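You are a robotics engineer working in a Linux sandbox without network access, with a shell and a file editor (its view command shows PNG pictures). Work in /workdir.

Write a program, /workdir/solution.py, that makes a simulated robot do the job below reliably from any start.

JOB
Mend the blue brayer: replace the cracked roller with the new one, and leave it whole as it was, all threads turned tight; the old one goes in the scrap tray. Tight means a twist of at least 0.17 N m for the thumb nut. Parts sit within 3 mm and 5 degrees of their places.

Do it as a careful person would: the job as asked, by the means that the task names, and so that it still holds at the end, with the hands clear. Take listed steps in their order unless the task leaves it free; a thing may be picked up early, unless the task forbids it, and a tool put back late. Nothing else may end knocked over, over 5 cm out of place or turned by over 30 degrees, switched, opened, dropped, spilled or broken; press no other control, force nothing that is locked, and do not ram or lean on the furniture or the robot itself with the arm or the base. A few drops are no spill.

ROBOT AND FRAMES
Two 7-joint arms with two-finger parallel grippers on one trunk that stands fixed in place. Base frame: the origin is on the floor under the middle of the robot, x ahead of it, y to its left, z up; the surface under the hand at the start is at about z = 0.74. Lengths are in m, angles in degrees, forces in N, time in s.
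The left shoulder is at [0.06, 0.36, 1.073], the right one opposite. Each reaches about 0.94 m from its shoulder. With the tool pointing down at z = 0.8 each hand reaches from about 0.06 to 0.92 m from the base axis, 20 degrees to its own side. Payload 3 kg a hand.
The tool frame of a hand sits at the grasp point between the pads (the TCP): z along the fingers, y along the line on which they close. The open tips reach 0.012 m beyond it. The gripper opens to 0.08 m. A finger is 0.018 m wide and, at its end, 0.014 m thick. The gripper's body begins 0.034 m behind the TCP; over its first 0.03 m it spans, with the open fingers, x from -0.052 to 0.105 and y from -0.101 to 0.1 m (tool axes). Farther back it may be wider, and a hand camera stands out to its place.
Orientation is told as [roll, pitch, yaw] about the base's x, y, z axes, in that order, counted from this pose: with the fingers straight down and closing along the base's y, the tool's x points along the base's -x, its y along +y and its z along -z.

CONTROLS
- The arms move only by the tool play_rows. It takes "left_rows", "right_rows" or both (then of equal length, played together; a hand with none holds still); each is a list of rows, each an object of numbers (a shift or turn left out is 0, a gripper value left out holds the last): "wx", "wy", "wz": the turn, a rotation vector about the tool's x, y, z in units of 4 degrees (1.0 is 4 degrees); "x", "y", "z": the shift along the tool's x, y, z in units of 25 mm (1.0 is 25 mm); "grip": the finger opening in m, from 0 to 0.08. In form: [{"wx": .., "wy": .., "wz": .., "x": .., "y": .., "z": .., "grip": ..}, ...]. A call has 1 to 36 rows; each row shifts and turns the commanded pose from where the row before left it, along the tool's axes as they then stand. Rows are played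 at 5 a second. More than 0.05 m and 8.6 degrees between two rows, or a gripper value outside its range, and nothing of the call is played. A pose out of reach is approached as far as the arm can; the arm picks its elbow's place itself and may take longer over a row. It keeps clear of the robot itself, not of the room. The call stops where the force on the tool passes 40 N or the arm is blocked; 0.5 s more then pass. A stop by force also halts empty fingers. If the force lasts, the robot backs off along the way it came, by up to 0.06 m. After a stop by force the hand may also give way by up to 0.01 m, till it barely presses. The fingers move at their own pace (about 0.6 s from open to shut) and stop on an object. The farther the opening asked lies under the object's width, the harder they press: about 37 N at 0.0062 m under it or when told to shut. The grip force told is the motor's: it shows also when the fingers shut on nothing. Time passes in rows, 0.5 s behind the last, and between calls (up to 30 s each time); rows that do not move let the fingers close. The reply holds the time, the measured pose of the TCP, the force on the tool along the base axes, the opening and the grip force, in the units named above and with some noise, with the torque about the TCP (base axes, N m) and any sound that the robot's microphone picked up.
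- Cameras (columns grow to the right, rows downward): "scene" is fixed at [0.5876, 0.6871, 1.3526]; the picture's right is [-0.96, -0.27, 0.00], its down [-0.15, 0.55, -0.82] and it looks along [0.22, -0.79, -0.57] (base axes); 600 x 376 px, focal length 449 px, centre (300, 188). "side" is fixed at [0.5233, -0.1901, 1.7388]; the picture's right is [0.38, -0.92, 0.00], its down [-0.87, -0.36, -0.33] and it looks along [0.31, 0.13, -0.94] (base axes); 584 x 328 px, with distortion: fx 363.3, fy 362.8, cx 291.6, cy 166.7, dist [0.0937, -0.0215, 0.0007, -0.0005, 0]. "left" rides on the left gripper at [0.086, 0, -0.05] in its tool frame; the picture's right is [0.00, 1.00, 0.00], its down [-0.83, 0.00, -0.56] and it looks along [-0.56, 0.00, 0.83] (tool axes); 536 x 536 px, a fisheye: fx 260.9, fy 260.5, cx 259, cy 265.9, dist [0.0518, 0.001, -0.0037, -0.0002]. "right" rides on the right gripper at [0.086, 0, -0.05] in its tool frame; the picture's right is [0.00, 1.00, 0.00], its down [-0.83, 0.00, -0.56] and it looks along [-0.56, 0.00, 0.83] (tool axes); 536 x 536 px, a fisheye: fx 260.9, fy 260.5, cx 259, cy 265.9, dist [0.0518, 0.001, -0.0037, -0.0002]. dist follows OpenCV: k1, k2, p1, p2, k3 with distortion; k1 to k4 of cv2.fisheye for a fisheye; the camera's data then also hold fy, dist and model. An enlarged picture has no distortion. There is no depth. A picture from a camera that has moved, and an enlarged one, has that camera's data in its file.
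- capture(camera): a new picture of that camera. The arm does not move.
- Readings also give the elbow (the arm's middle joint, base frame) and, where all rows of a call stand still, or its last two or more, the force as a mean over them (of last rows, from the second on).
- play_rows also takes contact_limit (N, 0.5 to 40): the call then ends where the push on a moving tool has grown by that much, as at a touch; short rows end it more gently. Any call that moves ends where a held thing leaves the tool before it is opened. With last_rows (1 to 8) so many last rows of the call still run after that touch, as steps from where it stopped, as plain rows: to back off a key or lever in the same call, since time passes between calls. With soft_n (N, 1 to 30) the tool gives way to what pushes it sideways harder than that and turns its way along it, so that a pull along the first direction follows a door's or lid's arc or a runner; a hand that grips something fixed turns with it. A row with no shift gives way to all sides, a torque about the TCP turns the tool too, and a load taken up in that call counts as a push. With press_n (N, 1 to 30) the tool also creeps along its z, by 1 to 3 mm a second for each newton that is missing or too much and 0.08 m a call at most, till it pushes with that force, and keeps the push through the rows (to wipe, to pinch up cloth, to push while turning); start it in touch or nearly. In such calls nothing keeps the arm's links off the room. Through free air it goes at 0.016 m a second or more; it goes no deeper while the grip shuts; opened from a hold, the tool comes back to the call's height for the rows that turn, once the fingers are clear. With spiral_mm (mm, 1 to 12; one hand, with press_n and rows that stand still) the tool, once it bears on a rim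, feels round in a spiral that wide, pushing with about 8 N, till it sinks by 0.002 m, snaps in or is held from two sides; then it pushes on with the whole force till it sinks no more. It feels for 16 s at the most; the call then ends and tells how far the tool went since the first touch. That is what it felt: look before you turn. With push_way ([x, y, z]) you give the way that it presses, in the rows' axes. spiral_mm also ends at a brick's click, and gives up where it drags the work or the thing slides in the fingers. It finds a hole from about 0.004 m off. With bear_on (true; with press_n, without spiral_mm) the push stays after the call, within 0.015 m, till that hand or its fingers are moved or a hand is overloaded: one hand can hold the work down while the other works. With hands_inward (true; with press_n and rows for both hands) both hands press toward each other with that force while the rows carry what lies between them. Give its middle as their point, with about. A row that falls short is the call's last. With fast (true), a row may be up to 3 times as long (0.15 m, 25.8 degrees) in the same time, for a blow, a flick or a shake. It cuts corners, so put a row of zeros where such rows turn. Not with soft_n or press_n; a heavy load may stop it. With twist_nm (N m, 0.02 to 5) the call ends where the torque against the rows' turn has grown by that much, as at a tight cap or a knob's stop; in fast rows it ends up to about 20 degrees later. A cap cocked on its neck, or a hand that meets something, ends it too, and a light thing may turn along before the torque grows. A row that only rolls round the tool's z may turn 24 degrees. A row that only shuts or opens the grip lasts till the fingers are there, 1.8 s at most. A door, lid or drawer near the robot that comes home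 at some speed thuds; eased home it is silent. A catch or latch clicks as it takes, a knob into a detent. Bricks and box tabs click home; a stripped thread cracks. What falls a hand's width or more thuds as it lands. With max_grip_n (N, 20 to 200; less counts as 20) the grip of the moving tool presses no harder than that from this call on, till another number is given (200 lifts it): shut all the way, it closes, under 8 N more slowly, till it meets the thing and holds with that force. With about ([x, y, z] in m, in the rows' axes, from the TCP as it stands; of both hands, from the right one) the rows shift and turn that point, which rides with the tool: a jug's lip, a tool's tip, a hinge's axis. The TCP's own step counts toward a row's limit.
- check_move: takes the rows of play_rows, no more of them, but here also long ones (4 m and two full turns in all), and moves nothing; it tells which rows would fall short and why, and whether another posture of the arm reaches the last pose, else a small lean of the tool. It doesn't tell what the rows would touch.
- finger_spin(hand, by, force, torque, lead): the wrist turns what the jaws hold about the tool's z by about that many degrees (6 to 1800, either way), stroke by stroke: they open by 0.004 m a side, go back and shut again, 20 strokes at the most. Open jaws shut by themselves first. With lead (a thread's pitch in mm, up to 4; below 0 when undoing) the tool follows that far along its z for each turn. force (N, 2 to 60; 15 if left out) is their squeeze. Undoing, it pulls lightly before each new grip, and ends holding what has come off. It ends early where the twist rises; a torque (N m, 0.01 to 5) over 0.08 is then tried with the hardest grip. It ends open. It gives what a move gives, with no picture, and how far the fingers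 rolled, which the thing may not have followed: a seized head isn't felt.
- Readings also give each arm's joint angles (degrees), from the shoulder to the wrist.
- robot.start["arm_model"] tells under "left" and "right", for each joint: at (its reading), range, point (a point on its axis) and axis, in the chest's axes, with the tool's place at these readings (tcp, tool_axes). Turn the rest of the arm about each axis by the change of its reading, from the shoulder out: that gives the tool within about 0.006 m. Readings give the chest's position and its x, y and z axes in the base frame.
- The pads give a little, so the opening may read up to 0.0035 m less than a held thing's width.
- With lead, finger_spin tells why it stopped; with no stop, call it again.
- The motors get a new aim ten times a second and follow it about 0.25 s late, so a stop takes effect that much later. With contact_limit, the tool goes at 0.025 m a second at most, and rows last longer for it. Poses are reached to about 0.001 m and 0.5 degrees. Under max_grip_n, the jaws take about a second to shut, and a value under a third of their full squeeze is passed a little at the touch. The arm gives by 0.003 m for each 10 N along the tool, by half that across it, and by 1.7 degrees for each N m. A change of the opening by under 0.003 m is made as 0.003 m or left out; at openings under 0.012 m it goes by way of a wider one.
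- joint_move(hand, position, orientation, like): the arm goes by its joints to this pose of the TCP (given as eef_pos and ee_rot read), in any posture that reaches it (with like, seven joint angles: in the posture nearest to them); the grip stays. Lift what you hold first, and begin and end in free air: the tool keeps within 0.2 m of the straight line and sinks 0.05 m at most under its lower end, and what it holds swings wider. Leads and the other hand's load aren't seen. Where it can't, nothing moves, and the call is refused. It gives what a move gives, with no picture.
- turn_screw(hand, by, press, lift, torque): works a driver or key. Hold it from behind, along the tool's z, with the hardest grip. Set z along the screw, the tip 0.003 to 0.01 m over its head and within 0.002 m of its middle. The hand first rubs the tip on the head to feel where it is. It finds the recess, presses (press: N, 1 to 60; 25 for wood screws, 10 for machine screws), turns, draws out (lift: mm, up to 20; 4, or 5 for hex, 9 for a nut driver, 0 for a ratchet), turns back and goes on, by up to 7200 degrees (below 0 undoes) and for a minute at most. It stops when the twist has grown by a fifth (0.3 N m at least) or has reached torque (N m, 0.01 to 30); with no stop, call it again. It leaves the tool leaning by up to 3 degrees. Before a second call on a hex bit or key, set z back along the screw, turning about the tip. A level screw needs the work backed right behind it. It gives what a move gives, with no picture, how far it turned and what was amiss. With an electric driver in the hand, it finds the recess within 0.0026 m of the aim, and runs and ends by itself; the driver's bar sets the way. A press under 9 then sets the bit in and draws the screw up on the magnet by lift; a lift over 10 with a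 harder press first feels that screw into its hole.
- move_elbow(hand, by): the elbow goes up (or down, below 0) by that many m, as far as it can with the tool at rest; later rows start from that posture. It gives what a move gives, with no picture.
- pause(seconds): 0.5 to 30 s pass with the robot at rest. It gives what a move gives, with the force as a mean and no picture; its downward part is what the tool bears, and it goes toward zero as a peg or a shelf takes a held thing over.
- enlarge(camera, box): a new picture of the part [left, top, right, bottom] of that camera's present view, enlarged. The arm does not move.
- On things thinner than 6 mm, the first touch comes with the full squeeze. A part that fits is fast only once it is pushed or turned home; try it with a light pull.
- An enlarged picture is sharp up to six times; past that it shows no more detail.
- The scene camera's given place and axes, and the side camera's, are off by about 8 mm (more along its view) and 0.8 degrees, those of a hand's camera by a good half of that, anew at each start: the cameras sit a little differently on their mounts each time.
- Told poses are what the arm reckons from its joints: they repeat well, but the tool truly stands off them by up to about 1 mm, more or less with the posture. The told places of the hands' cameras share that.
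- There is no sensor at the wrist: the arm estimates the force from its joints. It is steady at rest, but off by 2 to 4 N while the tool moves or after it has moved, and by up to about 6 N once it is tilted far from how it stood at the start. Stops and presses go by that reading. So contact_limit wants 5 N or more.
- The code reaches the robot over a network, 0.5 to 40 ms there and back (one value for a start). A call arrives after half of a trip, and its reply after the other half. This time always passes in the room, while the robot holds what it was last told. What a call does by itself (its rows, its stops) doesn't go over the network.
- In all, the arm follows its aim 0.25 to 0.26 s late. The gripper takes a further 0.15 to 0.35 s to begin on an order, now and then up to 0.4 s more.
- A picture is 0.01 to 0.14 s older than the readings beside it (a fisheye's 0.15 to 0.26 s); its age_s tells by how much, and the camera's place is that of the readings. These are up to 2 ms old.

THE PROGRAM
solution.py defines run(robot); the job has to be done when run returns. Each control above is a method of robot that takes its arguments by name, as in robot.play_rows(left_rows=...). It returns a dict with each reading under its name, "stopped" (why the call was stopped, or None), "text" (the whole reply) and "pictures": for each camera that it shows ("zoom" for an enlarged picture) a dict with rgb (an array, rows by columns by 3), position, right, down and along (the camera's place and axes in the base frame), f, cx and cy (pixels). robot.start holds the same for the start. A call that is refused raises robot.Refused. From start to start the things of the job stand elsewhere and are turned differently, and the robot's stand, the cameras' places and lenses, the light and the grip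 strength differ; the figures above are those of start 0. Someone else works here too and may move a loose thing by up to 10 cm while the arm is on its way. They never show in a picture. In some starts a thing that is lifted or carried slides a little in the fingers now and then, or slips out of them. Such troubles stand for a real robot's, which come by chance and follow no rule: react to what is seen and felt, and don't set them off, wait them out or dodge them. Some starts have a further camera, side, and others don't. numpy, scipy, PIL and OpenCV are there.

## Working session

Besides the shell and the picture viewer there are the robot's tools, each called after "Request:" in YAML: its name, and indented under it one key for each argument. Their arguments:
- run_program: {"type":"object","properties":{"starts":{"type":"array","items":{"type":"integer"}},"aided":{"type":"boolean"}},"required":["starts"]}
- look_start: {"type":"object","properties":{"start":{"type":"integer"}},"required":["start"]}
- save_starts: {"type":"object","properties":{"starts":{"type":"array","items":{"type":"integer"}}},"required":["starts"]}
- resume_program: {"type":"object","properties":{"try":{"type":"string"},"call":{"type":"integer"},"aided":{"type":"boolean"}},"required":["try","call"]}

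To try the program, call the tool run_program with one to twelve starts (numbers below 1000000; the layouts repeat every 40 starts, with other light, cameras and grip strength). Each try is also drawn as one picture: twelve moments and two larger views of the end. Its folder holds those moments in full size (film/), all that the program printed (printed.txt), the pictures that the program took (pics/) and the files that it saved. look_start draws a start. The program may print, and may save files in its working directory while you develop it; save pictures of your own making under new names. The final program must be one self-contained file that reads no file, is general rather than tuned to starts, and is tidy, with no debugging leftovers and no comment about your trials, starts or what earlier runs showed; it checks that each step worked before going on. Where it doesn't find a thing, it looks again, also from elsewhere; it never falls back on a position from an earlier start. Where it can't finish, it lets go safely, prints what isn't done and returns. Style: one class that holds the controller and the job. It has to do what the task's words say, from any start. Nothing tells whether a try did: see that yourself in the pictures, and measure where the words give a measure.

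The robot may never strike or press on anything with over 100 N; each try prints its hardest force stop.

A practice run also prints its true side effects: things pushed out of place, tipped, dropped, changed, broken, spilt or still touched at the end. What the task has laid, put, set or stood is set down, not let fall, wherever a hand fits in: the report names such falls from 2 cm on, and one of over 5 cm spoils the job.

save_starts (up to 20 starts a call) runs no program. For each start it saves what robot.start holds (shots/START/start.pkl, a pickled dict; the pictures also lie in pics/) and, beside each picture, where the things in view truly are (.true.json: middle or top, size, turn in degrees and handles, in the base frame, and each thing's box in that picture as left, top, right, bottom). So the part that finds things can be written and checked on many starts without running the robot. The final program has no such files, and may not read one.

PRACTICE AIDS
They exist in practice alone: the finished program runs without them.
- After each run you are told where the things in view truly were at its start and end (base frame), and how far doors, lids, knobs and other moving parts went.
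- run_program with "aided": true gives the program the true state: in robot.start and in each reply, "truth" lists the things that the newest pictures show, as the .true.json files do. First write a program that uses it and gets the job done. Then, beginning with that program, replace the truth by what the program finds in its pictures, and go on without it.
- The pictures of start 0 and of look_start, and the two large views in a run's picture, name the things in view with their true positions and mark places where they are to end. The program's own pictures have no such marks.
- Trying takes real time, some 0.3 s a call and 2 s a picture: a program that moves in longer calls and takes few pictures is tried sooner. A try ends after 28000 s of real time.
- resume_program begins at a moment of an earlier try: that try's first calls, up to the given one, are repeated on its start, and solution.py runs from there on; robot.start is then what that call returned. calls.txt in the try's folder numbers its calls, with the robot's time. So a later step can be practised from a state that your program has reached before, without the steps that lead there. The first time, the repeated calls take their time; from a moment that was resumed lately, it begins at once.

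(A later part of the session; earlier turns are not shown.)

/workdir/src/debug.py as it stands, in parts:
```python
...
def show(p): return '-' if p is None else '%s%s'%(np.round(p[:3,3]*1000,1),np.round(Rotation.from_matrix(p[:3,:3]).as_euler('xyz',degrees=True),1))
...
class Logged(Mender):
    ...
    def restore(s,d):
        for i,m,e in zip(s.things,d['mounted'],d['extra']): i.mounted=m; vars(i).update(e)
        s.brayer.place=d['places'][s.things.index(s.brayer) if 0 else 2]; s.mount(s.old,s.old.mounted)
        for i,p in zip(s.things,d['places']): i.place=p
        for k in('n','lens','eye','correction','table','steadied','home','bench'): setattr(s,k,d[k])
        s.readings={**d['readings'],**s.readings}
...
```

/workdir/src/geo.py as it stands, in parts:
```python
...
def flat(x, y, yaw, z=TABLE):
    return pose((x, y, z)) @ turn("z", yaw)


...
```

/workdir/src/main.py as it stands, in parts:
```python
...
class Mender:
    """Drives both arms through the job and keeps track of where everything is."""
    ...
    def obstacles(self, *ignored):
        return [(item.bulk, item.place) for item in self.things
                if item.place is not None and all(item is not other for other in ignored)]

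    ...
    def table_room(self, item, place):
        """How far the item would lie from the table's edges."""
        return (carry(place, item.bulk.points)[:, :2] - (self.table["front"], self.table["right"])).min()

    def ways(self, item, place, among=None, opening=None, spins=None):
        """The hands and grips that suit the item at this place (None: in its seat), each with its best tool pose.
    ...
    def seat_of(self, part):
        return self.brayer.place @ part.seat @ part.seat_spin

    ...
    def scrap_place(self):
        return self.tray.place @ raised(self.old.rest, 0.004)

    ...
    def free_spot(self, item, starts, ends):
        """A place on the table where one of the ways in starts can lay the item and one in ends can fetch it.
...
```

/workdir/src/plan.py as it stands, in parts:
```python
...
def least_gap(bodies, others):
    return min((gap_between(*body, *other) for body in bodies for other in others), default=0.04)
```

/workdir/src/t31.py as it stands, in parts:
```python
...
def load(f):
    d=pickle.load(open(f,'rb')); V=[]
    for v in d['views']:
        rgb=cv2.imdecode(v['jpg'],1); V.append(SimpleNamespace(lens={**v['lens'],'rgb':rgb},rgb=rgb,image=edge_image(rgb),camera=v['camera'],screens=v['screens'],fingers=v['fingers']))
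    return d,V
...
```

```bash
cd /workdir/src; cat plan.py; cat t38.py t39.py t40.py; sed -n 1,144p debug.py
```

```text
from parts import *

# ---------------------------------------------------------------- the arms

SIDE = {"left": 1, "right": -1}
OTHER = {"left": "right", "right": "left"}
SHOULDER = {hand: np.array([0.06, 0.36 * side, 1.073]) for hand, side in SIDE.items()}
REST = {hand: upright((0.62, 0.48 * side, 0.95), 0) for hand, side in SIDE.items()}
POSTURE = [-12, 12, 0, 118, 0, 48, -12]        # the joints at rest, with the elbow straight up
LOOKOUTS = {hand: [upright((x, y * side, z), yaw * side) for x, y, z, yaw in (
    (0.70, 0.20, 1.0, 0), (0.66, 0.40, 0.98, 15), (0.72, 0.03, 0.99, -20), (0.62, 0.25, 0.93, 0), (0.72, 0.28, 0.93, -70))]
    for hand, side in SIDE.items()}
OUTLOOKS = {hand: [upright((0.6, y * side, 1.03), -15 * side) @ turn("y", -30) for y in (0.14, 0.3)]
            for hand, side in SIDE.items()}          # the hand leans back, so that its camera shows the whole board
HOVER = 0.045               # the hand takes its last look this far from a grip
TRIES = 6

# A way to handle a part: grip is the tool's pose in the part's axes, tool its pose in the room.
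Way = collections.namedtuple("Way", "hand grip cost tool", defaults=(None,))
by_cost = operator.attrgetter("cost")


def middle_yaw(hand, point):
    """The yaw at which the wrist is midway between its stops."""
    way = point - SHOULDER[hand]
    return math.degrees(math.atan2(way[1], way[0])) - 45 * SIDE[hand]


def lean_and_yaw(hand, tool):
    """The tool's lean as a rotation vector, and its yaw counted within the wrist's range."""
    up = -tool[:3, 2]
    sine = math.hypot(up[0], up[1])
    lean = np.array([-up[1], up[0], 0]) * math.atan2(sine, up[2]) / max(sine, 1e-9)
    yaw, middle = math.degrees(math.atan2(-tool[1, 0] - tool[0, 1], tool[1, 1] - tool[0, 0])), middle_yaw(hand, tool[:3, 3])
    return lean, middle + wrap(yaw - middle)


def wrist(hand, tool):
    """Where the forearm ends."""
    bend = backed(tool, 0.207)[:3, 3]
    across = SHOULDER[hand] - bend - ((SHOULDER[hand] - bend) @ tool[:3, 2]) * tool[:3, 2]
    return bend + 0.088 * across / np.linalg.norm(across)


def stretch(hand, tool):
    return math.dist(SHOULDER[hand], wrist(hand, tool))


def arms_apart(tools, spare):
    """Whether, seen from above, each forearm stays as far from the other hand as the robot demands."""
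    for hand in SIDE:
        forearm = np.linspace(wrist(hand, tools[hand]), SHOULDER[hand], 20)
        if np.linalg.norm((forearm - backed(tools[OTHER[hand]], 0.16)[:3, 3])[:, :2], axis=1).min() < 0.198 + spare:
            return False
    return True


def reaches(hand, tool, spare=0.0):
    return stretch(hand, tool) < 0.697 - spare and abs(lean_and_yaw(hand, tool)[1] - middle_yaw(hand, tool[:3, 3])) < 145


def awkwardness(hand, tool):
    lean, yaw = lean_and_yaw(hand, tool)
    return (0.6 * np.linalg.norm(lean) + abs(yaw - middle_yaw(hand, tool[:3, 3]) - 45 * SIDE[hand]) / 1500
            + 10 * max(stretch(hand, tool) - 0.675, 0))


def plain_ways(hands, grips):
    return [Way(hand, g, 5 * abs(g[0, 3])) for hand in hands for g in grips]


def seat_ways(part):
    """The ways in which the right hand can fit a part."""
    return plain_ways(["right"], part.grips[:part.seat_grips])


def line(hand, a, b, step):
    """Tool poses from a, not included, straight to b, no two farther apart than one row may take."""
    (lean0, yaw0), (lean1, yaw1) = lean_and_yaw(hand, a), lean_and_yaw(hand, b)
    swing = abs(yaw1 - yaw0) + math.degrees(np.linalg.norm(lean1 - lean0))
    count = max(1, math.ceil(max(apart(a, b)[0] / step, swing / 8) - 1e-6))
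    return [pose(a[:3, 3] + t * (b[:3, 3] - a[:3, 3]), Rotation.from_rotvec(lean0 + t * (lean1 - lean0)).as_matrix())
            @ upright((0, 0, 0), yaw0 + t * (yaw1 - yaw0)) for t in np.arange(1, count + 1) / count]


def row(a, b):
    step = offset(a, b)
    return dict(zip(("x", "y", "z", "wx", "wy", "wz"), np.r_[step[:3] / 0.025, np.degrees(step[3:]) / 4].tolist()))


def rolls(degrees, step=24):
    """Rows that add so many degrees to the yaw of an upright tool."""
    count = math.ceil(abs(degrees) / step)
    return [{"wz": -degrees / count / 4} for _ in range(count)]


def hand_bodies(tool, opening):
    return [(HAND, tool), (jaws(round(1000 * opening)), tool)]


def lowest(bodies):
    """Height of the lowest point of these placed shapes over the table."""
    return min((body.points @ at[2, :3]).min() + at[2, 3] for body, at in bodies) - TABLE


def head_grips(place):
    """Grips across the head of a nut that lies anyhow, each with how far down the head's sides the pads come."""
    head = carry(place, (0, 0, 0.011))
    top = max(head[2] + 0.004 * abs(place[2, 2]), TABLE + 0.0095)
    tools = [upright((*head[:2], top), yaw) @ turn("y", lean) for yaw in range(0, 360, 10) for lean in (-24, -12, 0, 15, 30, 48)]
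    return [(inverse(place) @ raised(tool, np.abs(tool[2, :3]) @ (0.009, 0, 0.012) - bite), bite)
            for tool in tools for bite in (0.002, 0.005, 0.009) if abs(tool[:3, 1] @ place[:3, 2]) < 0.2]


def righted(item, grasp):
    """The pose, about the origin, in which the hand can lay a nut down nearest to upright when it has this grip."""
    tool = max((upright((0, 0, 0), 0) @ turn("y", lean) for lean in range(-24, 46, 3)),
               key=lambda tool: (tool @ inverse(grasp))[2, 2])
    place = pose(axes=(tool @ inverse(grasp))[:3, :3])
    return raised(place, -TABLE - min(lowest([(item.bulk, place)]), lowest(hand_bodies(place @ grasp, item.opening)) - 0.0035))


def least_gap(bodies, others):
    return min((gap_between(*body, *other) for body in bodies for other in others), default=0.04)
from t34 import *
from debug import Logged,show
import debug
class P(Mender):
    def take(s,item,way): s.out='take %s lean %.0f'%(way.hand,np.degrees(np.linalg.norm(lean_and_yaw(way.hand,way.tool)[0]))); s.out+=' room %.1f'%(1000*s.hand_room(way.hand,way.tool,item.opening,item)); return True
    def lay(s,p): s.out+=' lay tilt %.0f up %.1f at %s'%(math.degrees(math.acos(min(1,p[2,2]))),1000*lowest([(s.nuts[0].bulk,p)]),np.round(p[:2,3],2))
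for f in sys.argv[1:]:
    f=glob.glob('../runs/033_start'+f+'*_fallen.pkl')[0]; d,V=load(f); it=item_of(d['name']); it.fallen=True; it.lost=d['extra']['lost']
    Off(d,V,it).spot('right',V[0],plan_view(V[0]),it)
    st=pickle.load(open(f.rsplit('/',1)[0]+'/state02.pkl','rb'))[1]
    m=P(SimpleNamespace(start={})); Logged.restore(m,st); m.steadied=False; m.mount(m.nuts[0],False); m.nuts[0].place=it.place; m.out=''
    t=time.process_time(); ok=m.tip_up(m.nuts[0])
    print(f.split('start')[1][:8],'tilt %.0f'%math.degrees(math.acos(it.place[2,2])),np.round((inverse(m.brayer.place)@it.place@[0,0,.008,1])[:3]*1000),'normal',len(m.ways(m.nuts[0],it.place)),ok,m.out,'cpu %.1f'%(time.process_time()-t))
from t31 import *
ims=[]
for f,name in [a.split(':') for a in sys.argv[1:]]:
  for f in sorted(glob.glob('../runs/0*_start'+f+'*_fallen.pkl'))[-12:]:
    d,V=load(f); v=V[0]
    T=[t for t in d['truth'] or [] if name in t['name']]
    if not T or name not in d['name']: continue
    t=min(T,key=lambda t:math.dist(t['centre'],d['extra']['lost'])); c=np.array(t['centre'])
    p=project(v.lens,carry(inverse(v.camera),c)); r=math.dist(c,v.camera[:3,3])
    if r>.3 or sum(f.split('/')[2] in i[0] for i in ims)>2: continue
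    h=int(.11*260/r); M=np.float32([[160/h,0,160-p[0]*160/h],[0,160/h,160-p[1]*160/h]])
    im=cv2.warpAffine(v.rgb,M,(320,320)); cv2.putText(im,f.split('start')[1][:8]+' t%d %s'%(t['tilt'],'-' if d['place'] is None else 'F'),(2,14),0,.5,(255,0,255),1); ims.append((f,im))
ims=[i[1] for i in ims]; ims+=[np.zeros_like(ims[0])]*(-len(ims)%4)
cv2.imwrite('../view/a.png',np.vstack([np.hstack(ims[i:i+4]) for i in range(0,len(ims),4)])[...,::-1])
from t34 import *
C={'keeper plate':(0,-.022,.010),'thumb nut':(0,0,.008)}
def truth_of(d,p):
    name=d['name'].replace('near ','').replace('far ','')
    T=[t for t in d['truth'] or [] if t['name']==name and 'centre' in t]
    c=carry(p,C.get(name,(0,0,0)))
    if not T: return None,c
    return min(T,key=lambda t:math.dist(t['centre'],c)),c
if __name__=='__main__':
  for f in sys.argv[1:]:
   for f in sorted(glob.glob('../runs/0*_start'+f+'*_lie.pkl'))[:6]:
    d,V=load(f); it=item_of(d['name']); p=d['extra']['found']
    if p is None: p=d['place']
    t,c=truth_of(d,p)
    if t is None or math.dist(t['centre'],c)>.03: continue
    eye=V[0].camera[:3,3]; p0=pose(t['centre']-c)@p; ray=(c-eye)/math.dist(c,eye); out=[]
    for dep in (0,.012,-.012):
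        at=pose(dep*ray)@p0
        q,sh=fit(V,it.part,at,1.5*np.array(it.fallen_slack),pose(carry(at,it.part.bounds.mid))@turn('z',yaw_of(at)))
        out.append('%.2f %s'%(sh,np.round((truth_of(d,q)[1]-t['centre'])*1000).astype(int)))
    print(f.split('start')[1][:8],d['name'][:5],'found',np.round((c-t['centre'])*1000).astype(int),'|',' | '.join(out))
from main import *
import pickle,base64,time,traceback,sys
np.set_printoptions(suppress=True,precision=1,linewidth=220)
SEED=0; CHAOS=None; STRESS={}; UPTO=None; RESUME=None; SAVE=True; LOG=None
def show(p): return '-' if p is None else '%s%s'%(np.round(p[:3,3]*1000,1),np.round(Rotation.from_matrix(p[:3,:3]).as_euler('xyz',degrees=True),1))
_fit=fit; FITS=[]
def fit(views,part,place,slack,pivot=None):
    out=_fit(views,part,place,slack,pivot); FITS.append((place,slack,pivot,*out)); return out
class Logged(Mender):
    n=0; depth=0; k=0
    def say(s,*a): print('%4d %6.1f'%(s.n,s.readings['time_s'])+' '*s.depth,*a,file=LOG,flush=True)
    def call(s,control,**a):
        if control=='joint_move': s.say('joint_move',a['hand'],s.readings[a['hand']+'_joint angles'])
        rep=super().call(control,**a); s.n+=1
        if control=='joint_move': s.say('   ->',rep['stopped'],s.readings[a['hand']+'_joint angles'],s.readings[a['hand']+'_eef_pos'])
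        extra=[l for l in rep['text'].split('\n') if l.strip() and 'joints allow' not in l and 'stops so far' not in l and l.split(':')[0].split('_')[0] not in('left','right','time','chest position','chest axes','left joints','right joints')]
        if control=='play_rows' and (rep['stopped'] or extra):
            s.say('!',{k:v for k,v in a.items() if 'rows' not in k},rep['stopped'],[e[:200] for e in extra],'F',rep['right_contact_force'],rep['left_contact_force'],'T',rep['right_ft_torque'])
        return rep
    def follow(s,hand,goal):
        if CHAOS and s.load and s.load.name.split()[-1] in CHAOS and s.drops.get(s.load.name,0)<CHAOS[s.load.name.split()[-1]] and s.rng.random()<.5:
            s.drops[s.load.name]=s.drops.get(s.load.name,0)+1
            path=[s.tool(hand)]
            for g in s.route(hand,goal): path+=line(hand,path[-1],g,.016)
            rows=[row(a,b) for a,b in zip(path,path[1:])]; k=int(s.rng.integers(2,len(rows)+1)) if len(rows)>2 else len(rows)
            rows=rows[:k+2]; rows[k-1]['grip']=s.load.width+.008
            s.play(hand,rows); s.say('INJECTED slip',k,len(path),show(s.load.place)); s.play(hand,[{'z':-1}]); s.play(hand,[{'grip':0}])
            return False
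        return super().follow(hand,goal)
    def sight_seat(s,part,views):
        out=super().sight_seat(part,views)
        if CHAOS and s.load and s.drops.get('seat'+s.load.name,0)<CHAOS.get('seat',0) and s.rng.random()<(.5 if s.load.part is NUT else .15):
            s.drops['seat'+s.load.name]=1+s.drops.get('seat'+s.load.name,0)
            s.play('right',[{'grip':s.load.width+.008},{}]); s.say('INJECTED slip over seat',show(s.load.place)); s.play('right',[{'z':-1.2}]); s.play('right',[{'grip':0}])
        return out
    def truth(s,item):
        name={'brayer':'brayer frame','instruction board':'leaflet'}.get(item.name,item.name.replace('near ','').replace('far ',''))
        T=[t for t in s.readings.get('truth',[]) if t['name']==name and 'centre' in t]
        if not T or item.place is None: return ''
        c={'brayer frame':(0,.042,.026),'keeper plate':(0,-.022,.010),'thumb nut':(0,0,.008),'scrap tray':(0,0,.015),'roller cradle':(0,0,.018)}.get(name,(0,0,0))
        p=carry(item.place,c) if name!='leaflet' else carry(item.place@turn('y',-27),(.0965,0,.13))
        t=min(T,key=lambda t:np.linalg.norm(p-t['centre']))
        return 'err%s yaw %.1f/%s tilt %s'%(np.round((p-t['centre'])*1000,1),yaw_of(item.place),t['yaw'],t['tilt'])
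    def keep(s,views,item,tag,extra=None):
        if not SAVE or not views: return
        s.k+=1; name='v%03d_%d_%s_%s'%(s.k,s.n,item.name.replace(' ',''),tag)
        pickle.dump(dict(views=[dict(lens={k:v for k,v in v.lens.items() if k!='rgb'},jpg=cv2.imencode('.jpg',v.rgb,[1,96])[1],camera=v.camera,screens=v.screens,fingers=v.fingers) for v in views],
            part=item.part,name=item.name,fits=list(FITS),place=item.place,truth=s.readings.get('truth'),extra=extra),open(name+'.pkl','wb'))
    def match(s,views,item,slack,pivot=None,**k):
        before=item.place; FITS.clear(); ok=super().match(views,item,slack,pivot,**k)
        st=offset(before,item.place)
        s.say('match',item.name,len(views),ok,'share',[round(f[-1],2) for f in FITS],'step',np.r_[st[:3]*1000,np.degrees(st[3:])],s.truth(item)); s.keep(views,item,'match'); return ok
    def spot(s,hand,view,plan,item):
        FITS.clear(); t=time.process_time(); ok=super().spot(hand,view,plan,item)
        s.say('spot',hand,item.name,ok,show(item.place),s.truth(item),'cpu %.1f'%(time.process_time()-t),sorted([round(f[-1],2) for f in FITS])[::-1][:8]); s.keep([view],item,'spot',s.table); return ok
    def look(s,hand,points):
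        views=super().look(hand,points); s.looks=getattr(s,'looks',[])+[views]; s.looks=s.looks[-6:]; return views
    def spot_fallen(s,hand,view,plan,item):
        s.looks=[]; ok=super().spot_fallen(hand,view,plan,item); s.keep([view]+sum(s.looks,[]),item,'fallen',dict(table=s.table,obstacles=s.obstacles(item),lost=item.lost,sizes=[len(l) for l in s.looks])); return ok
    def best_lie(s,views,item,place):
        p,sh=super().best_lie(views,item,place); keep=item.place; item.place=p
        s.say('lie',item.name,len(views),'share %.2f'%sh,None if p is None else (np.round(carry(p,item.part.bounds.mid)*1000),'tilt %.0f'%math.degrees(math.acos(np.clip(p[2,2],-1,1)))),s.truth(item)); item.place=keep
        FITS.clear()
        if keep is not None: s.keep(views,item,'lie',dict(table=s.table,obstacles=s.obstacles(item),found=p))
        return p,sh
    def stress(s,item,count):
        s.release_brayer()
        for k in range(count):
            s.say('------------ DROP',k,item.name); n=s.n; t0=s.readings['time_s']; R=s.rng
            try:
                for _ in range(5):
                    if s.load or s.take(item,s.ways(item,item.place,plain_ways(['right'],item.grips))[0]): break
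                for _ in range(500):
                    u=R.random(); g=1 if item.part is NUT else 1.6
                    p=carry(s.brayer.place,(R.uniform(-.08,.07)*g,R.uniform(-.08*g,.02),0)) if u<.55 else (s.cradle if u<.65 and s.cradle.place is not None else s.new if u<.75 and item is not s.new else s.brayer).place[:3,3]+R.uniform(-.12,.12,3)*(1,1,0)
                    lean=R.choice([0,0,15,30,45,-20]) if item.part is NUT else R.choice([0,0,10])
                    t=upright((*p[:2],TABLE+.03),R.uniform(-40,120))@turn('y',lean)
                    if p[0]<s.table['front']+.085*g or p[1]>.12 or not reaches('right',raised(t,.06),.02) or not reaches('right',t,.02): continue
                    for lift in np.arange(0,.1,.004):
                        B=hand_bodies(raised(t,lift),item.opening)+[(item.bulk,raised(t,lift)@s.grasp)]
                        if lowest(B)>.009 and least_gap(B,s.obstacles(item))>.008: break
                    else: continue
                    t=raised(t,lift+(R.uniform(0,.015) if item.part is NUT else 0))
                    if math.dist(t[:2,3],s.board.place[:2,3])>.1 and least_gap(B,[(s.board.bulk,s.board.place)])>.039: break
                if not s.travel('right',t): s.say('NATURAL slip')
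                else:
                    v=R.normal(size=2)*.3; s.play('right',[{'grip':item.width+.008,'x':v[0]*.5,'y':v[1]*.2}]); s.say('INJECTED',show(s.load.place)); s.play('right',[{'z':-.4}])
                s.retrieve(); first=s.truth(item)
                s.set_aside(item,seat_ways(item) if item is not s.old else plain_ways(['right'],item.grips))
                s.say('RESULT ok',item.name,'first:',first,'| end:',s.truth(item),'calls',s.n-n,'time %.0f'%(s.readings['time_s']-t0))
            except Exception:
                s.say('RESULT FAIL',item.name,traceback.format_exc().strip().split('\n')[-1],[(t['centre'],t['tilt']) for t in s.readings.get('truth',[]) if t['name'] in item.name]); traceback.print_exc(file=LOG); raise
    def calibrate(s,hand):
        FITS.clear(); ok=super().calibrate(hand); s.say('calib',hand,ok,show(s.correction[hand]),[round(f[-1],2) for f in FITS],s.truth(s.brayer),s.table); return ok
    def steer(s,hand,goal):
        n=s.n; super().steer(hand,goal); st=offset(goal,s.tool(hand))
        if np.linalg.norm(st[:3])>.0006: s.say('steer miss',s.n-n,np.r_[st[:3]*1000,np.degrees(st[3:])])
    def state(s):
        return dict(n=s.n,places=[i.place for i in s.things],mounted=[i.mounted for i in s.things],extra=[{k:v for k,v in vars(i).items() if k in('tight_rise',)} for i in s.things],
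            lens={h:{**l,'rgb':np.zeros((l['rgb'].shape[0],1,0))} for h,l in s.lens.items()},readings={k:v for k,v in s.readings.items() if k not in('pictures','arm_model','truth')},
            **{k:getattr(s,k) for k in('eye','correction','table','steadied','home','bench')})
    def restore(s,d):
        for i,m,e in zip(s.things,d['mounted'],d['extra']): i.mounted=m; vars(i).update(e)
        s.brayer.place=d['places'][s.things.index(s.brayer) if 0 else 2]; s.mount(s.old,s.old.mounted)
        for i,p in zip(s.things,d['places']): i.place=p
        for k in('n','lens','eye','correction','table','steadied','home','bench'): setattr(s,k,d[k])
        s.readings={**d['readings'],**s.readings}
    def run(s):
        steps=[s.look_round,s.steady_brayer]
        for p in s.nuts: steps.append(lambda p=p:(s.unscrew(p),s.set_aside(p,seat_ways(p))))
        steps+=[lambda:(s.steady_brayer(),s.set_aside(s.keeper,seat_ways(s.keeper)),s.release_brayer()),s.scrap_old_roller,s.steady_brayer]
        for p in (s.new,s.keeper,*s.nuts): steps.append(lambda p=p:s.bring(p))
        steps+=[s.release_brayer,s.put_brayer_back]
        first=0; s.drops={}; s.rng=np.random.default_rng(int(s.readings['pictures']['left']['rgb'].sum()) if 'left' in s.readings.get('pictures',{}) else SEED)
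        if RESUME: first,d=pickle.loads(base64.b64decode(RESUME)); s.restore(d)
        try:
            for i in range(first,UPTO or len(steps)):
                pickle.dump((i,s.state()),open('state%02d.pkl'%i,'wb')); s.say('=========== STEP',i,'cpu %.0f'%time.process_time(),s.readings['left_joint angles'],s.readings['right_joint angles']); steps[i]()
                for name,count in STRESS.get(i,()): s.stress({'nut':s.nuts[0],'keeper':s.keeper,'new':s.new}[name],count)
            pickle.dump((i+1,s.state()),open('state%02d.pkl'%(i+1),'wb')); s.say('ALL DONE'); print('done')
        except Exception: s.say('FAILED'); traceback.print_exc(file=LOG); print('FAILED step',i,'call',s.n,traceback.format_exc().strip().split('\n')[-1])
        s.depth=0
        if not UPTO: s.withdraw()
def brief(a):
    if isinstance(a,np.ndarray) and a.shape==(4,4): return show(a)
    if isinstance(a,Way): return 'Way(%s,%s)'%(a.hand,show(a.tool) if a.tool is not None else '')
    if isinstance(a,(list,tuple)): return '[%s]'%','.join(map(brief,a[:2]))
    if isinstance(a,(float,np.floating)): return '%.4f'%a
    return getattr(a,'name',None) or ('' if isinstance(a,(dict,SimpleNamespace)) else str(a))
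def traced(name,enter):
    def f(s,*a,**k):
        if enter: s.say(name,*map(brief,a))
        s.depth+=1
        try: out=getattr(Mender,name)(s,*a,**k)
        finally: s.depth-=1
        if not enter: s.say(name,*map(brief,a[:2]),'->',brief(out),'gaps',s.gap('left'),s.gap('right'),'F',s.readings['right_contact_force'])
        elif out is not None: s.say(name,'->',brief(out))
        return out
    setattr(Logged,name,f)
for name in 'take lay scrap set_aside bring insert unscrew screw_down find retrieve shift_roller roll drag look_closely reach_nut tip_up make_room'.split(): traced(name,True)
for name in 'choose_bench ease close_on seated nut_rise lift_off turn_down'.split(): traced(name,False)
def run(robot):
    global LOG
    LOG=open('log.txt','w'); Logged(robot).run(); LOG.close()
```

```bash
cd /workdir/src; cat parts.py; cat mock.py; cat allmock.sh
```

```text
from geo import *

# ---------------------------------------------------------------- the hand and the things on the table

HAND_SOLIDS = [box(-21, 21, -102, 102, -110, -33), box(-53, -29, -18, 18, -83, -45), rod(2, -270, -110, 47)]
HAND = shape(HAND_SOLIDS + [box(76, 113, -18, 18, -87, -48), box(21, 76, -18, 18, -100, -70)], pitch=0.008)


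@functools.lru_cache(maxsize=None)
def jaws(millimetres):
    """The two fingers at this opening."""
    half, solids = millimetres / 2, []
    for side in (-1, 1):
        solids += [box(-10, 10, side * half, side * (half + 15), -12, 12.5),
                   box(-11, 11, side * (half + 4), side * (half + 28), -34, -10)]
    return shape(solids, pitch=0.005)


# The brayer's axes: the origin on the table midway between the studs, x along the roller, y along the handle.
FERRULE = [rod(1, 12.6, 30.7, 8, 0, 27.4)]
FRAME = [box(-65, 65, -12.6, 12.6, 22, 36), *pair(53.3, 65, -37.4, -12.6, 17, 36),
         *pair(53.3, 65, -46.3, -37.4, 17, 27), *pair(53.3, 65, -57.5, -46.3, 17, 36),
         *pair(53.5, 64.7, -56.5, -45, 0, 17), *pair(53.5, 64.7, 0.3, 11, 0, 22),
         rod(2, 36, 51.8, 3, -50), rod(2, 36, 51.8, 3, 50), *FERRULE]
HANDLE = [rod(1, 30.7, 142, 13.7, 0, 27.4)]
ROLLER = shape([rod(0, -49.5, 49.5, 21.9), rod(0, -51, 51, 20.5), rod(0, -64, 64, 3.4)])
KEEPER = shape([box(-64.8, 64.8, -12.7, 12.4, 0, 5.1), *pair(53.3, 64.8, -56.7, -12.7, 0, 5.1),
                box(-12.9, 12.9, -10.4, 2.6, 5.1, 19.7)], [rod(2, 0, 5.1, 3.4, -50), rod(2, 0, 5.1, 3.4, 50)])
NUT = shape([rod(2, 6.5, 15, 12.75), rod(2, 15, 16, 11.7), rod(2, 0, 6.5, 8.4)], [rod(2, 0, 16, 3.3)], 0.0012)
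CRADLE = shape([box(-65, 65, -63, 63, 0, 6), *pair(53.3, 65, -63, 63, 6, 27), *pair(53.3, 65, -63, -44.5, 27, 36),
                *pair(53.3, 65, -35.5, 35.5, 27, 36), *pair(53.3, 65, 44.5, 63, 27, 36)])
TRAY = shape([box(-88, 88, -58, 58, 0, 4), *pair(87, 90, -57, 57, 0, 30), box(-87, 87, 57, 60, 0, 30),
              box(-87, 87, -60, -57, 0, 30)], pitch=0.004)
BOARD = shape([box(0, 2, -210, 210, 0, 297)], pitch=0.005)

ROLLER_RADIUS = 0.0219
HANDLE_WIDTH = 0.0278
HOLD = pose((0, 0.12, 0.0195)) @ turn("x", -20) @ upright((0, 0, 0), -90)     # the left tool, deep over the handle
HOLD_LOOK = upright((0, 0.09, 0.105), -90)                                    # and where it looks before that
NUT_LEVEL = 0.022           # height of the right tool over a nut's seat while it turns the nut
NUT_OPENING = 0.032
STROKE = 120                # degrees that a nut is turned between two grips
FREE_RISE = 0.006           # a nut that has left its thread rests this high over its seat
STROKES_TO_FREE = 19
LYING = (4, 4, 0, 0, 0, 3)  # how far off, in mm and degrees, a first find of something flat on the table may be


def grip(point, yaw, lean, depth):
    """A tool pose in a part's axes that stops short of the point by depth, leaning about its closing line."""
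    return backed(upright(point, yaw) @ turn("y", lean), depth)


def patch(weight, solid):
    """Points on a flat box and just round it, weighted so that they sum up how its colour stands out."""
    wide = solid.half > 0
    inner = np.stack(np.meshgrid(*[np.linspace(-h, h, 7) if h else [0.0] for h in solid.half]), -1).reshape(-1, 3)
    border = inner[np.any(np.abs(inner[:, wide]) > 0.99 * solid.half[wide], axis=1)]
    outer = border / np.maximum(solid.half, 1e-9) * (solid.half + 0.012)
    weights = np.r_[np.full(len(inner), weight / len(inner)), np.full(len(outer), -weight / len(outer))]
    return np.c_[solid.mid + np.r_[0.85 * inner, outer], weights]


def thing(name, part, bulk=None, tint=1.0, patches=(), period=360, rest=np.eye(4), spins=(np.eye(4),),
          slack=LYING, lies=(), room=0.0015, depth_error=0.003, push=0.012, **more):
    """Something on the table.

    part is the outline that pictures show, bulk what is to be kept clear of, tint how much bluer than the table its
    patches are. It lies in the pose rest, looks alike after period degrees, and is as good after any of its spins.
    A part that has fallen is sought on each of its perches (level, roll and pitch), first round the point where it
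    was lost. Seen from close by, it may have come to rest in any of its lies (yaw, roll and pitch), the likeliest first.
    Its size in a picture gives its distance to within depth_error, and it may have moved what it hit by push.
    """
    return SimpleNamespace(name=name, part=part, bulk=shape(bulk or part.solids, pitch=0.006), tint=tint, period=period,
                           patches=np.concatenate([np.zeros((0, 4)), *(patch(*p) for p in patches)]), rest=rest,
                           spins=spins, slack=slack, lies=lies, place=None, mounted=False, fallen=False,
                           lost=np.array([0.75, 0, TABLE]), room=room, depth_error=depth_error, push=push, **more)


def roller(name, tint):
    """The first grips are those that also suit the brayer, where the hand leans away from the bar."""
    return thing(name, ROLLER, tint=tint, patches=[(1, box(-51, 51, -22, 22, 0, 0))], period=180,
                 rest=pose((0, 0, ROLLER_RADIUS)), slack=(4, 4, 4, 0, 3, 3), width=0.043, opening=0.056,
                 lies=[(0, 0, 0), (0, 0, -18), (0, 0, 18)], fallen_slack=(4, 4, 5, 0, 7, 4),
                 perches=[(0, 0, 0), (0.022, 0, 0), (0.042, 0, 0), (0.018, 0, 18), (0.018, 0, -18)],
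                 spins=[turn("x", roll) @ turn("z", yaw) for roll in (0, -6, 6, -12, 12, -19, 19, -27, 27) for yaw in (0, 180)],
                 grips=[grip((x, 0, 0), 0, lean, 0.006) for lean in (0, -15, 15, -24, 30, 40) for x in (0, -0.02, 0.02, -0.036, 0.036)],
                 seat=pose((0, -0.042, 0.031)), seat_spin=turn("x", 25), seat_grips=3, hovers=(0.034, 0.013), sunk=0.0025)


def lug_grips(height):
    return [grip((0, -0.004, height + 0.0125), yaw, lean, 0.008) for lean in (0, -18, 18, 35) for yaw in (90, 270)]


WHOLE_GRIPS = lug_grips(0.036)      # on the brayer: by the keeper's lug while that is fast, else by the handle's root
OPENED_GRIPS = [grip((0, 0.045, 0.0274), yaw, lean, 0.003) for lean in (0, -18, 18) for yaw in (90, 270)]
ON_ROLLER = [grip((0, 0, ROLLER_RADIUS + abs(lean) / 6500), 0, lean, 0.012) for lean in (0, -22, 22, 35)]     # tips on its top
AXLE_OPENING = 0.016
AXLE_GRIPS = [grip((math.copysign(0.068, lean), 0, 0.0055), 0, lean, 0) for lean in (26, 32, 38, 46, -29)]


def keeper():
    return thing("keeper plate", KEEPER, tint=0.18, width=0.0253, opening=0.036, grips=lug_grips(0),
                 lies=[(0, 0, 0), (0, 18, 0), (0, -18, 0), (0, 0, 15), (0, 0, -15), (0, -36, 0), (0, 36, 0)],
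                 fallen_slack=(4, 4, 5, 7, 7, 4),
                 perches=[(0, 0, 0), (0.022, 0, 0), (0.045, 0, 0), (0.008, -35, 0), (0.031, 33, 0), (0.02, 0, 18), (0.02, 0, -18)],
                 patches=[(0.6, box(-65, 65, -12, 12, 5, 5)), *((0.2, arm) for arm in pair(54, 64, -56, -26, 5, 5))],
                 seat=pose((0, 0, 0.036)), seat_spin=np.eye(4), seat_grips=1, hovers=(0.026, 0.0185), sunk=0.0025)


def nut(name, x, first_yaw):
    """first_yaw is where a stroke begins, in the brayer's axes, so that the right hand stays clear of the left."""
    collar = [rod(2, 0, 6.5, 2.2, *carry(turn("z", yaw), (6.2, 0, 0))[:2]) for yaw in range(0, 360, 60)]    # open for a stud
    return thing(name, NUT, NUT.solids[:2] + collar,
                 tint=-0.3, patches=[(1, box(-9, 9, -9, 9, 12, 12))], period=1, width=0.024, opening=NUT_OPENING,
                 slack=(4, 4, 0, 0, 0, 0), tight_rise=0.0, room=0.0005, fallen_slack=(3, 3, 3, 3, 7, 8),
                 depth_error=0.016, push=0.001,
                 lies=[(yaw, 0, pitch) for pitch, step in ((0, 360), (180, 360), (49, 30), (90, 30), (22, 60), (135, 30))
                       for yaw in range(0, 360, step)],
                 spins=[turn("z", yaw) for yaw in range(0, 360, 30)], first_yaw=first_yaw,
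                 grips=[grip((0, 0, 0.011), 0, lean, depth) for lean, depth in ((0, 0.0105), (-15, 0.008), (30, 0.008))],
                 seat=pose((x, 0, 0.041)), seat_spin=turn("z", 90), seat_grips=1, hovers=(0.02, 0.013), sunk=0.008)


def toppled(item, place):
    return item.part is NUT and place[2, 2] < math.cos(math.radians(20))


def leaning(item, place):
    """Whether a roller or the keeper needs something besides the table to lie like this."""
    return item.part is not NUT and abs(place[2, 0]) > 0.1 or item.part is KEEPER and abs(place[2, 1]) > 0.2


def brayer():
    """Its height seems uncertain till the cameras are calibrated on it."""
    return thing("brayer", shape(FRAME), slack=(4, 4, 5, 0, 0, 3), tint=0.18, width=0.026, opening=0.036,
                 patches=[(0.5, box(-65, 65, -64, 6, 36, 36)), (-0.3, box(-11, 11, 50, 140, 27, 27)),
                          *((-0.15, top) for top in pair(40, 60, -10, 10, 52, 52))])


def fixtures():
    return (thing("instruction board", BOARD, [box(-3, 40, -225, 225, -10, 305)], 0.15,
                  [(1, box(0, 0, -210, 210, 0, 40))], rest=turn("y", 27), slack=(4, 15, 3, 1, 0.5, 2)),
            thing("scrap tray", TRAY, tint=-0.25, patches=[(1, box(-90, 90, -60, 60, 15, 15))], period=180),
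            thing("roller cradle", CRADLE, period=180))
import sys,time,traceback,pickle
from main import *
import data
from dbg import show
class Refused(Exception): pass
class Fake:
    Refused=Refused
    def __init__(s,st):
        s.T={h:pose(st[h+'_eef_pos'],DOWN) for h in SIDE}; s.g={h:.08 for h in SIDE}; s.t=0; s.calls=0; s.m=None; s.worst={}
        s.start=s.read()
    def read(s,stopped=None):
        d={'text':'','stopped':stopped,'time_s':s.t}
        for h in SIDE:
            d[h+'_eef_pos']=s.T[h][:3,3].tolist(); d[h+'_ee_rot']=Rotation.from_matrix(s.T[h][:3,:3]@DOWN).as_euler('xyz',degrees=True).tolist(); d[h+'_finger_gap']=s.g[h]
            d[h+'_joint angles']=[0]*7; d[h+'_contact_force']=[0,0,0]; d[h+'_ft_torque']=[0,0,0]
        return d
    def pause(s,seconds): s.t+=seconds; s.calls+=1; return s.read()
    def play_rows(s,left_rows=None,right_rows=None,**o):
        s.calls+=1; stopped=None; m=s.m
        if left_rows and right_rows: assert len(left_rows)==len(right_rows)
        s.t+=.5+.2*len(left_rows or right_rows)
        for h,rows in (('left',left_rows),('right',right_rows)):
            if rows is not None: assert 1<=len(rows)<=36
            for r in rows or []:
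                st=np.array([r.get(k,0) for k in ('x','y','z','wx','wy','wz')])*([.025]*3+[math.radians(4)]*3)
                only=not np.any(st[:5])
                assert np.linalg.norm(st[:3])<=.05 and math.degrees(np.linalg.norm(st[3:]))<=(24.001 if only else 8.6),r
                s.T[h]=nudge(s.T[h],st)
                if not reaches(h,s.T[h],-.008) and np.any(st): s.worst['reach '+m.stage+h]=np.round(s.T[h][:3,3],3)
                if 'grip' in r:
                    s.t+=.6
                    if r['grip']==0 and not getattr(m,'rolling',0):
                        cands=[(np.linalg.norm(s.T[h][:3,3]-carry(m.truth(i),p)),w,i) for i,p,w in [(m.brayer,HOLD[:3,3],.0278),(m.brayer,(0,-.004,.055),.0253),(m.brayer,(0,.045,.027),.0273)]+[(i,(0,0,0) if i.part is ROLLER else (0,0,.02),i.width) for i in m.parts]+[(m.new,(x,0,0),.0068) for x in (-.07,.07) if s.g[h]==AXLE_OPENING]]
                        d,w,i=min(cands,key=lambda c:c[0]-(.01 if c[1]>.02 and c[1]<.028 else 0)); s.g[h]=w if d<.05 else 0; s.on=i
                    else: s.g[h]=r['grip']
                if h=='right' and only and st[5] and s.g[h]==.024 and s.on in m.nuts:
                    k=s.on.name; m.rise[k]=min(m.rise[k]-math.degrees(st[5])/360e3,.0063)
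                    if m.rise[k]<0: m.rise[k]=0; stopped='torque'; break
            if 'spiral_mm' in o and h=='right': s.T[h]=raised(s.T[h],m.seat_of(m.load)[2,3]+(.006 if m.load.part is NUT else 0)-m.load.place[2,3])
        return s.read(stopped)
class Mock(Mender):
    def __init__(s,robot,T):
        super().__init__(robot); robot.m=s; s.stage=''; s.events=[]; s.eye={h:pose((.086,0,-.05)) for h in SIDE}
        s.T={'brayer':T['brayer'],'new roller':T['new'],'scrap tray':T['tray'],'roller cradle':T.get('cradle'),'instruction board':T['board']@turn('y',27) if 'board' in T else None}
        s.rise={n.name:0 for n in s.nuts}; s.table={'front':T['tray'][0,3]-.19,'right':T['tray'][1,3]-.80}
    def truth(s,i):
        if i is s.load: return i.place
        if i.mounted: return s.T['brayer']@i.seat
        return s.T.get(i.name)
    def mount(s,p,m):
        super().mount(p,m)
        if not m: s.T[p.name]=p.place
    def back_out(s,hand,opening):
        if s.load: s.T[s.load.name]=flat(*s.load.place[:2,3],yaw_of(s.load.place),s.load.place[2,3]+.0015 if s.load.part is ROLLER else TABLE); s.events.append('%s:%s(%.2f,%.2f,%d)'%(hand[0],s.load.name[:3],*s.load.place[:2,3],yaw_of(s.load.place))) if s.stage!='close_brayer' or np.linalg.norm(s.load.place[:2,3]-s.brayer.place[:2,3])>.05 else 0
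        super().back_out(hand,opening)
    def roll(s,item,hand,tool,shift): s.events.append('ROLL%s'%np.round(shift,3)); super().roll(item,hand,tool,shift); s.T[item.name]=item.place
    def drag(s,item,hand,tool,shift): s.events.append('DRAG%s'%np.round(shift,3)); super().drag(item,hand,tool,shift); s.T[item.name]=item.place
    def set_jaws(s,hand,opening): s.rolling=opening==0; super().set_jaws(hand,opening); s.rolling=False
    def confirm(s,hand,item):
        return super().confirm(hand,item)
    def look(s,hand,points): s.call('pause',seconds=.5); return []
    def match(s,views,item,slack,pivot=None,**k):
        if item is not s.load: item.place=s.truth(item)
        return True
    def survey(s,items,hands=None,lookouts=LOOKOUTS):
        s.travel((hands or s.free_hands())[0],lookouts[(hands or s.free_hands())[0]][0])
        for i in items: i.place=s.truth(i)
    def calibrate(s,hand):
        s.lens[hand]=1; super().calibrate(hand); return True
    def nut_rise(s,part): s.play("right", s.open_round(part, 90)); return s.rise[part.name]
    def screw_down(s,part): s.T[part.name]=part.place; return super().screw_down(part)
    def lift_off(s,part):
        super().lift_off(part); s.load=part; s.ease('right',raised(s.tool('right'),.008)); return True
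for n in ('look_round','open_brayer','scrap_old_roller','close_brayer','put_brayer_back'):
    def w(s,n=n): s.stage=n; t=time.process_time(); getattr(Mender,n)(s); s.cpu=getattr(s,'cpu',[])+[round(time.process_time()-t,1)]
    setattr(Mock,n,w)
def layouts():
    try: return pickle.load(open('layouts.pkl','rb'))
    except OSError:
        L={n:T for n,V,T in data.scenes('start')}; pickle.dump(L,open('layouts.pkl','wb')); return L
def jittered(L,n):
    T=dict(L[n%40]); rng=np.random.default_rng(n)
    if n>=40:
        J=lambda s,a: flat(*rng.uniform(-s,s,2),rng.uniform(-a,a),0)
        about=lambda p,j: pose(p[:3,3])@j@pose(-p[:3,3])
        k=1 if n<400 else 4
        for key in ('brayer','tray','board'):
            if key in T: T[key]=about(T[key],J(.003*(k if key=='brayer' else 1),2*k))@T[key]
        if 'cradle' in T:
            c=about(T['cradle'],J(.003*k,2*k)); near=math.dist(T['cradle'][:2,3],T['new'][:2,3])<.07
            T['new']=(c if near else about(T['new'],J(.003*k,2*k)))@T['new']; T['cradle']=c@T['cradle']
    return T
if __name__=='__main__':
    L=layouts()
    for n in map(int,sys.argv[1:]):
        T=jittered(L,n)
        if not {'brayer','new','tray'}<=set(T): print(n,'incomplete',list(T)); continue
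        st=pickle.load(open(f'/workdir/shots/{n%40}/start.pkl','rb'))
        r=Fake(st); m=Mock(r,T); print('==',n,'B(%.2f,%.2f,%d)'%(*T['brayer'][:2,3],yaw_of(T['brayer'])),'N(%.2f,%.2f,%d)'%(*T['new'][:2,3],yaw_of(T['new'])),'front %.2f'%m.table['front'],end=' ')
        try: m.run()
        except Exception: traceback.print_exc()
        print('   ',' '.join(m.events),'| t %.0f calls %d cpu'%(r.t,r.calls),m.cpu,r.worst,flush=True)
export OMP_NUM_THREADS=1 OPENBLAS_NUM_THREADS=1; cd /workdir/src; B=${1:-0}
(timeout 1500 python3 mock.py $(seq $B $((B+19))) > m0.txt 2>&1 &  timeout 1500 python3 mock.py $(seq $((B+20)) $((B+39))) > m1.txt 2>&1; wait); cat m0.txt m1.txt | sed 's/The brayer is mended.*/OK/; s/Not done.*//; s/0\.\([0-9][0-9]\)/\1/g; s/ calls [0-9]*//; s/ {}//; s/ front//' | awk '/^==/{printf "%s", $0; next}{print}' | tr -s ' ' > m.txt
echo "OK: $(grep -c OK m.txt) of $(grep -c == m.txt)"; grep -v OK m.txt | cut -c1-300; grep "reach" m.txt | cut -c1-300
```

```bash
cd /workdir/src; cat > t44.py <<'E'
from main import *
import pickle,time,sys
from debug import Logged,show
st=pickle.load(open('../runs/037_start421/state05.pkl','rb'))[1]
m=Mender(SimpleNamespace(start={})); Logged.restore(m,st)
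for i in m.things: print(i.name,show(i.place))
print(m.table,m.steadied)
it=m.old; it.place=m.seat_of(it) if it.place is None else it.place
print('mounted',it.mounted)
it.place=None
ends=m.ways(it,m.scrap_place())
starts=m.ways(it,None)
idx=lambda w:[k for k,g in enumerate(it.grips) if g is w.grip][0]
print('ends',[(w.hand,idx(w),round(w.cost,2)) for w in ends])
print('starts',[(w.hand,idx(w),round(w.cost,2)) for w in starts])
for s_,e_ in ((starts[:6],ends[:6]),(starts,ends)):
    t=time.process_time()
    try: o=m.free_spot(it,s_,e_); print(show(o.place),o.cost,o.way.hand)
    except RuntimeError as e: print(e)
    print(time.process_time()-t)
E
OMP_NUM_THREADS=1 python3 t44.py; grep -n "STEP 5" -A25 ../runs/037_start421/log.txt | cut -c1-220
```

```text
instruction board [997.   91.4 742.8][  0.5  28.2 -16.6]
scrap tray [809.  351.6 740. ][ 0.  -0.   3.1]
brayer [705.1 -29.2 740. ][-0.   0.  -0.9]
cracked roller -
new roller [ 753.9 -334.5  762.3][0.  0.2 0.2]
keeper plate [ 734.7 -414.7  740. ][-0.   0.   0.1]
near thumb nut [ 715.  -214.9  740. ][0. 0. 0.]
far thumb nut [ 673.8 -254.7  740. ][-0.  0. -0.]
roller cradle [ 809.2 -189.8  740. ][ 0.  0. -0.]
{'front': np.float64(0.6240000000000003), 'right': np.float64(-0.5249999999999998)} False
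mounted True
ends [('left', 0, np.float64(0.01)), ('left', 1, np.float64(0.11)), ('left', 3, np.float64(0.19)), ('left', 2, np.float64(0.22)), ('left', 4, np.float64(0.3)), ('left', 5, np.float64(0.35)), ('left', 7, np.float64(0.46)), ('left', 10, np.float64(0.46)), ('left', 6, np.float64(0.47)), ('left', 9, np.float64(0.51)), ('left', 8, np.float64(0.53)), ('left', 11, np.float64(0.57)), ('left', 12, np.float64(0.58)), ('left', 13, np.float64(0.63)), ('left', 14, np.float64(0.64)), ('left', 15, np.float64(0.67)), ('left', 16, np.float64(0.72)), ('left', 17, np.float64(0.75)), ('left', 18, np.float64(0.79)), ('left', 22, np.float64(0.99)), ('left', 24, np.float64(1.08)), ('left', 27, np.float64(1.21)), ('left', 29, np.float64(1.36))]
starts [('right', 0, np.float64(0.28)), ('right', 1, np.float64(0.38))]
there is no room to lay the cracked roller down
4.755684927
there is no room to lay the cracked roller down
5.136144241999999
129: 311  563.8 =========== STEP 5 cpu 59 [-8.2, 50.1, 30.5, 96.3, -5.9, 34.1, -74.4] [-16.5, 12.7, 4.6, 121.0, -1.3, 46.4, -10.8]
130- 311  563.8 bring cracked roller
131- 311  563.8  choose_bench -> [705.1 -29.2 740. ][-0.   0.  -0.9] gaps 0.0502 0.0365 F [-0.7, -0.3, 0.4]
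132- 311  563.8  set_aside cracked roller [Way(left,[809.  351.6 771.9][ 180.     0.  -176.9]),Way(left,[789.1 350.5 771.9][ 180.     0.  -176.9])]
133- 311  563.8 FAILED
134-Traceback (most recent call last):
135-  File "solution.py", line 1929, in run
136-    pickle.dump((i,s.state()),open('state%02d.pkl'%i,'wb')); s.say('=========== STEP',i,'cpu %.0f'%time.process_time(),s.readings['left_joint angles'],s.readings['right_joint angles']); steps[i]()
137-                                                                                                                                                                                          ~~~~~~~~^^
138-  File "solution.py", line 1766, in scrap_old_roller
139-    self.bring(self.old)
140-    ~~~~~~~~~~^^^^^^^^^^
141-  File "solution.py", line 1945, in f
142-    try: out=getattr(Mender,name)(s,*a,**k)
143-             ~~~~~~~~~~~~~~~~~~~~^^^^^^^^^^
144-  File "solution.py", line 1516, in bring
145-    self.set_aside(item, ends)
146-    ~~~~~~~~~~~~~~^^^^^^^^^^^^
147-  File "solution.py", line 1945, in f
148-    try: out=getattr(Mender,name)(s,*a,**k)
149-             ~~~~~~~~~~~~~~~~~~~~^^^^^^^^^^
150-  File "solution.py", line 1478, in set_aside
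151-    spot = self.free_spot(item, starts[:6], ends[:6])
152-  File "solution.py", line 1290, in free_spot
153-    raise RuntimeError(f"there is no room to lay the {item.name} down")
154-RuntimeError: there is no room to lay the cracked roller down
```

```bash
cd /workdir/src; cat >> t44.py <<'E'
others=m.obstacles(it)
for x in np.arange(.65,.9,.01):
    line_=''
    for y in np.arange(.26,-.2,-.01):
        best=0
        for yaw in range(0,180,30):
            place=flat(x,y,yaw)@it.rest; body=[(it.bulk,place)]
            room=min(m.table_room(it,place)-.005,least_gap(body,others))
            if room>.007:
                l=bool(m.ways(it,place,starts)); f=bool(m.ways(it,place,ends))
                best=max(best,4 if l and f else 3 if l else 2 if f else 1)
        line_+=' .LR#'[best]
    print('%.2f'%x,line_)
E
OMP_NUM_THREADS=1 python3 t44.py | tail -26; grep -h "lay cracked" ../runs/0*_start21/log.txt ../runs/0*_start61/log.txt ../runs/0*_start{101,141,181,221,261}/log.txt 2>/dev/null | head
```

```text
5.041310167
0.65                                               
0.66 LLLLLLL#######LLLL...                      #  
0.67 LLLLLLLL#                                  #  
0.68 LLLLLLLLLLLL                              ### 
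0.69 LLLLLLLLLL                                #R  
0.70 LLLLLLLLLLLL                                  
0.71 LLLLLLLLLLLL                                  
0.72  LLLLLLLLLLL                                  
0.73  LLLLLLLLLLL                                  
0.74  LLLLLLLLLLLL                                 
0.75  .LLLLLLLLLLLLLLLL...                         
0.76  .LLLLLLLLLLLLLLLL...                         
0.77  .LLLLLLLLLLLLLLLLLLLL                        
0.78  .LLLLLLLLLLLLLLLLLLLLLL                      
0.79  .LLLLLLLLLLLLLLLLLLLLLLLL                    
0.80  .LLLLLLLLLLLLLLLLLLLLLLLLLL.....             
0.81  .LLLLLLLLLLLLLLLLLLLLLLLLLL.....             
0.82 ..LLLLLLLLLLLLLLLLLLLLLLLLLL.....             
0.83 ..LLLLLLLLLLLLLLLLLLLLLLLLLLL....             
0.84 ..LLLLLLLLLLLLLLLLLLLLLLLLLLLLLLL..           
0.85 ..LLLLLLLLLLLLLLLLLLLLLLLLLLLLLL....          
0.86 .LLLLLLLLLLLLLLLLLLLLLLLLLLLLLLL....          
0.87 .LLLLLLLLLLLLLLLLLLLLLLLLLLLLLL.....          
0.88 .LLLLLLLLLLLLLLLLLLLLLLLLLLLL......           
0.89 .LLLLLLLLLLLLLLLLLLLLLLLLLL.......            
```

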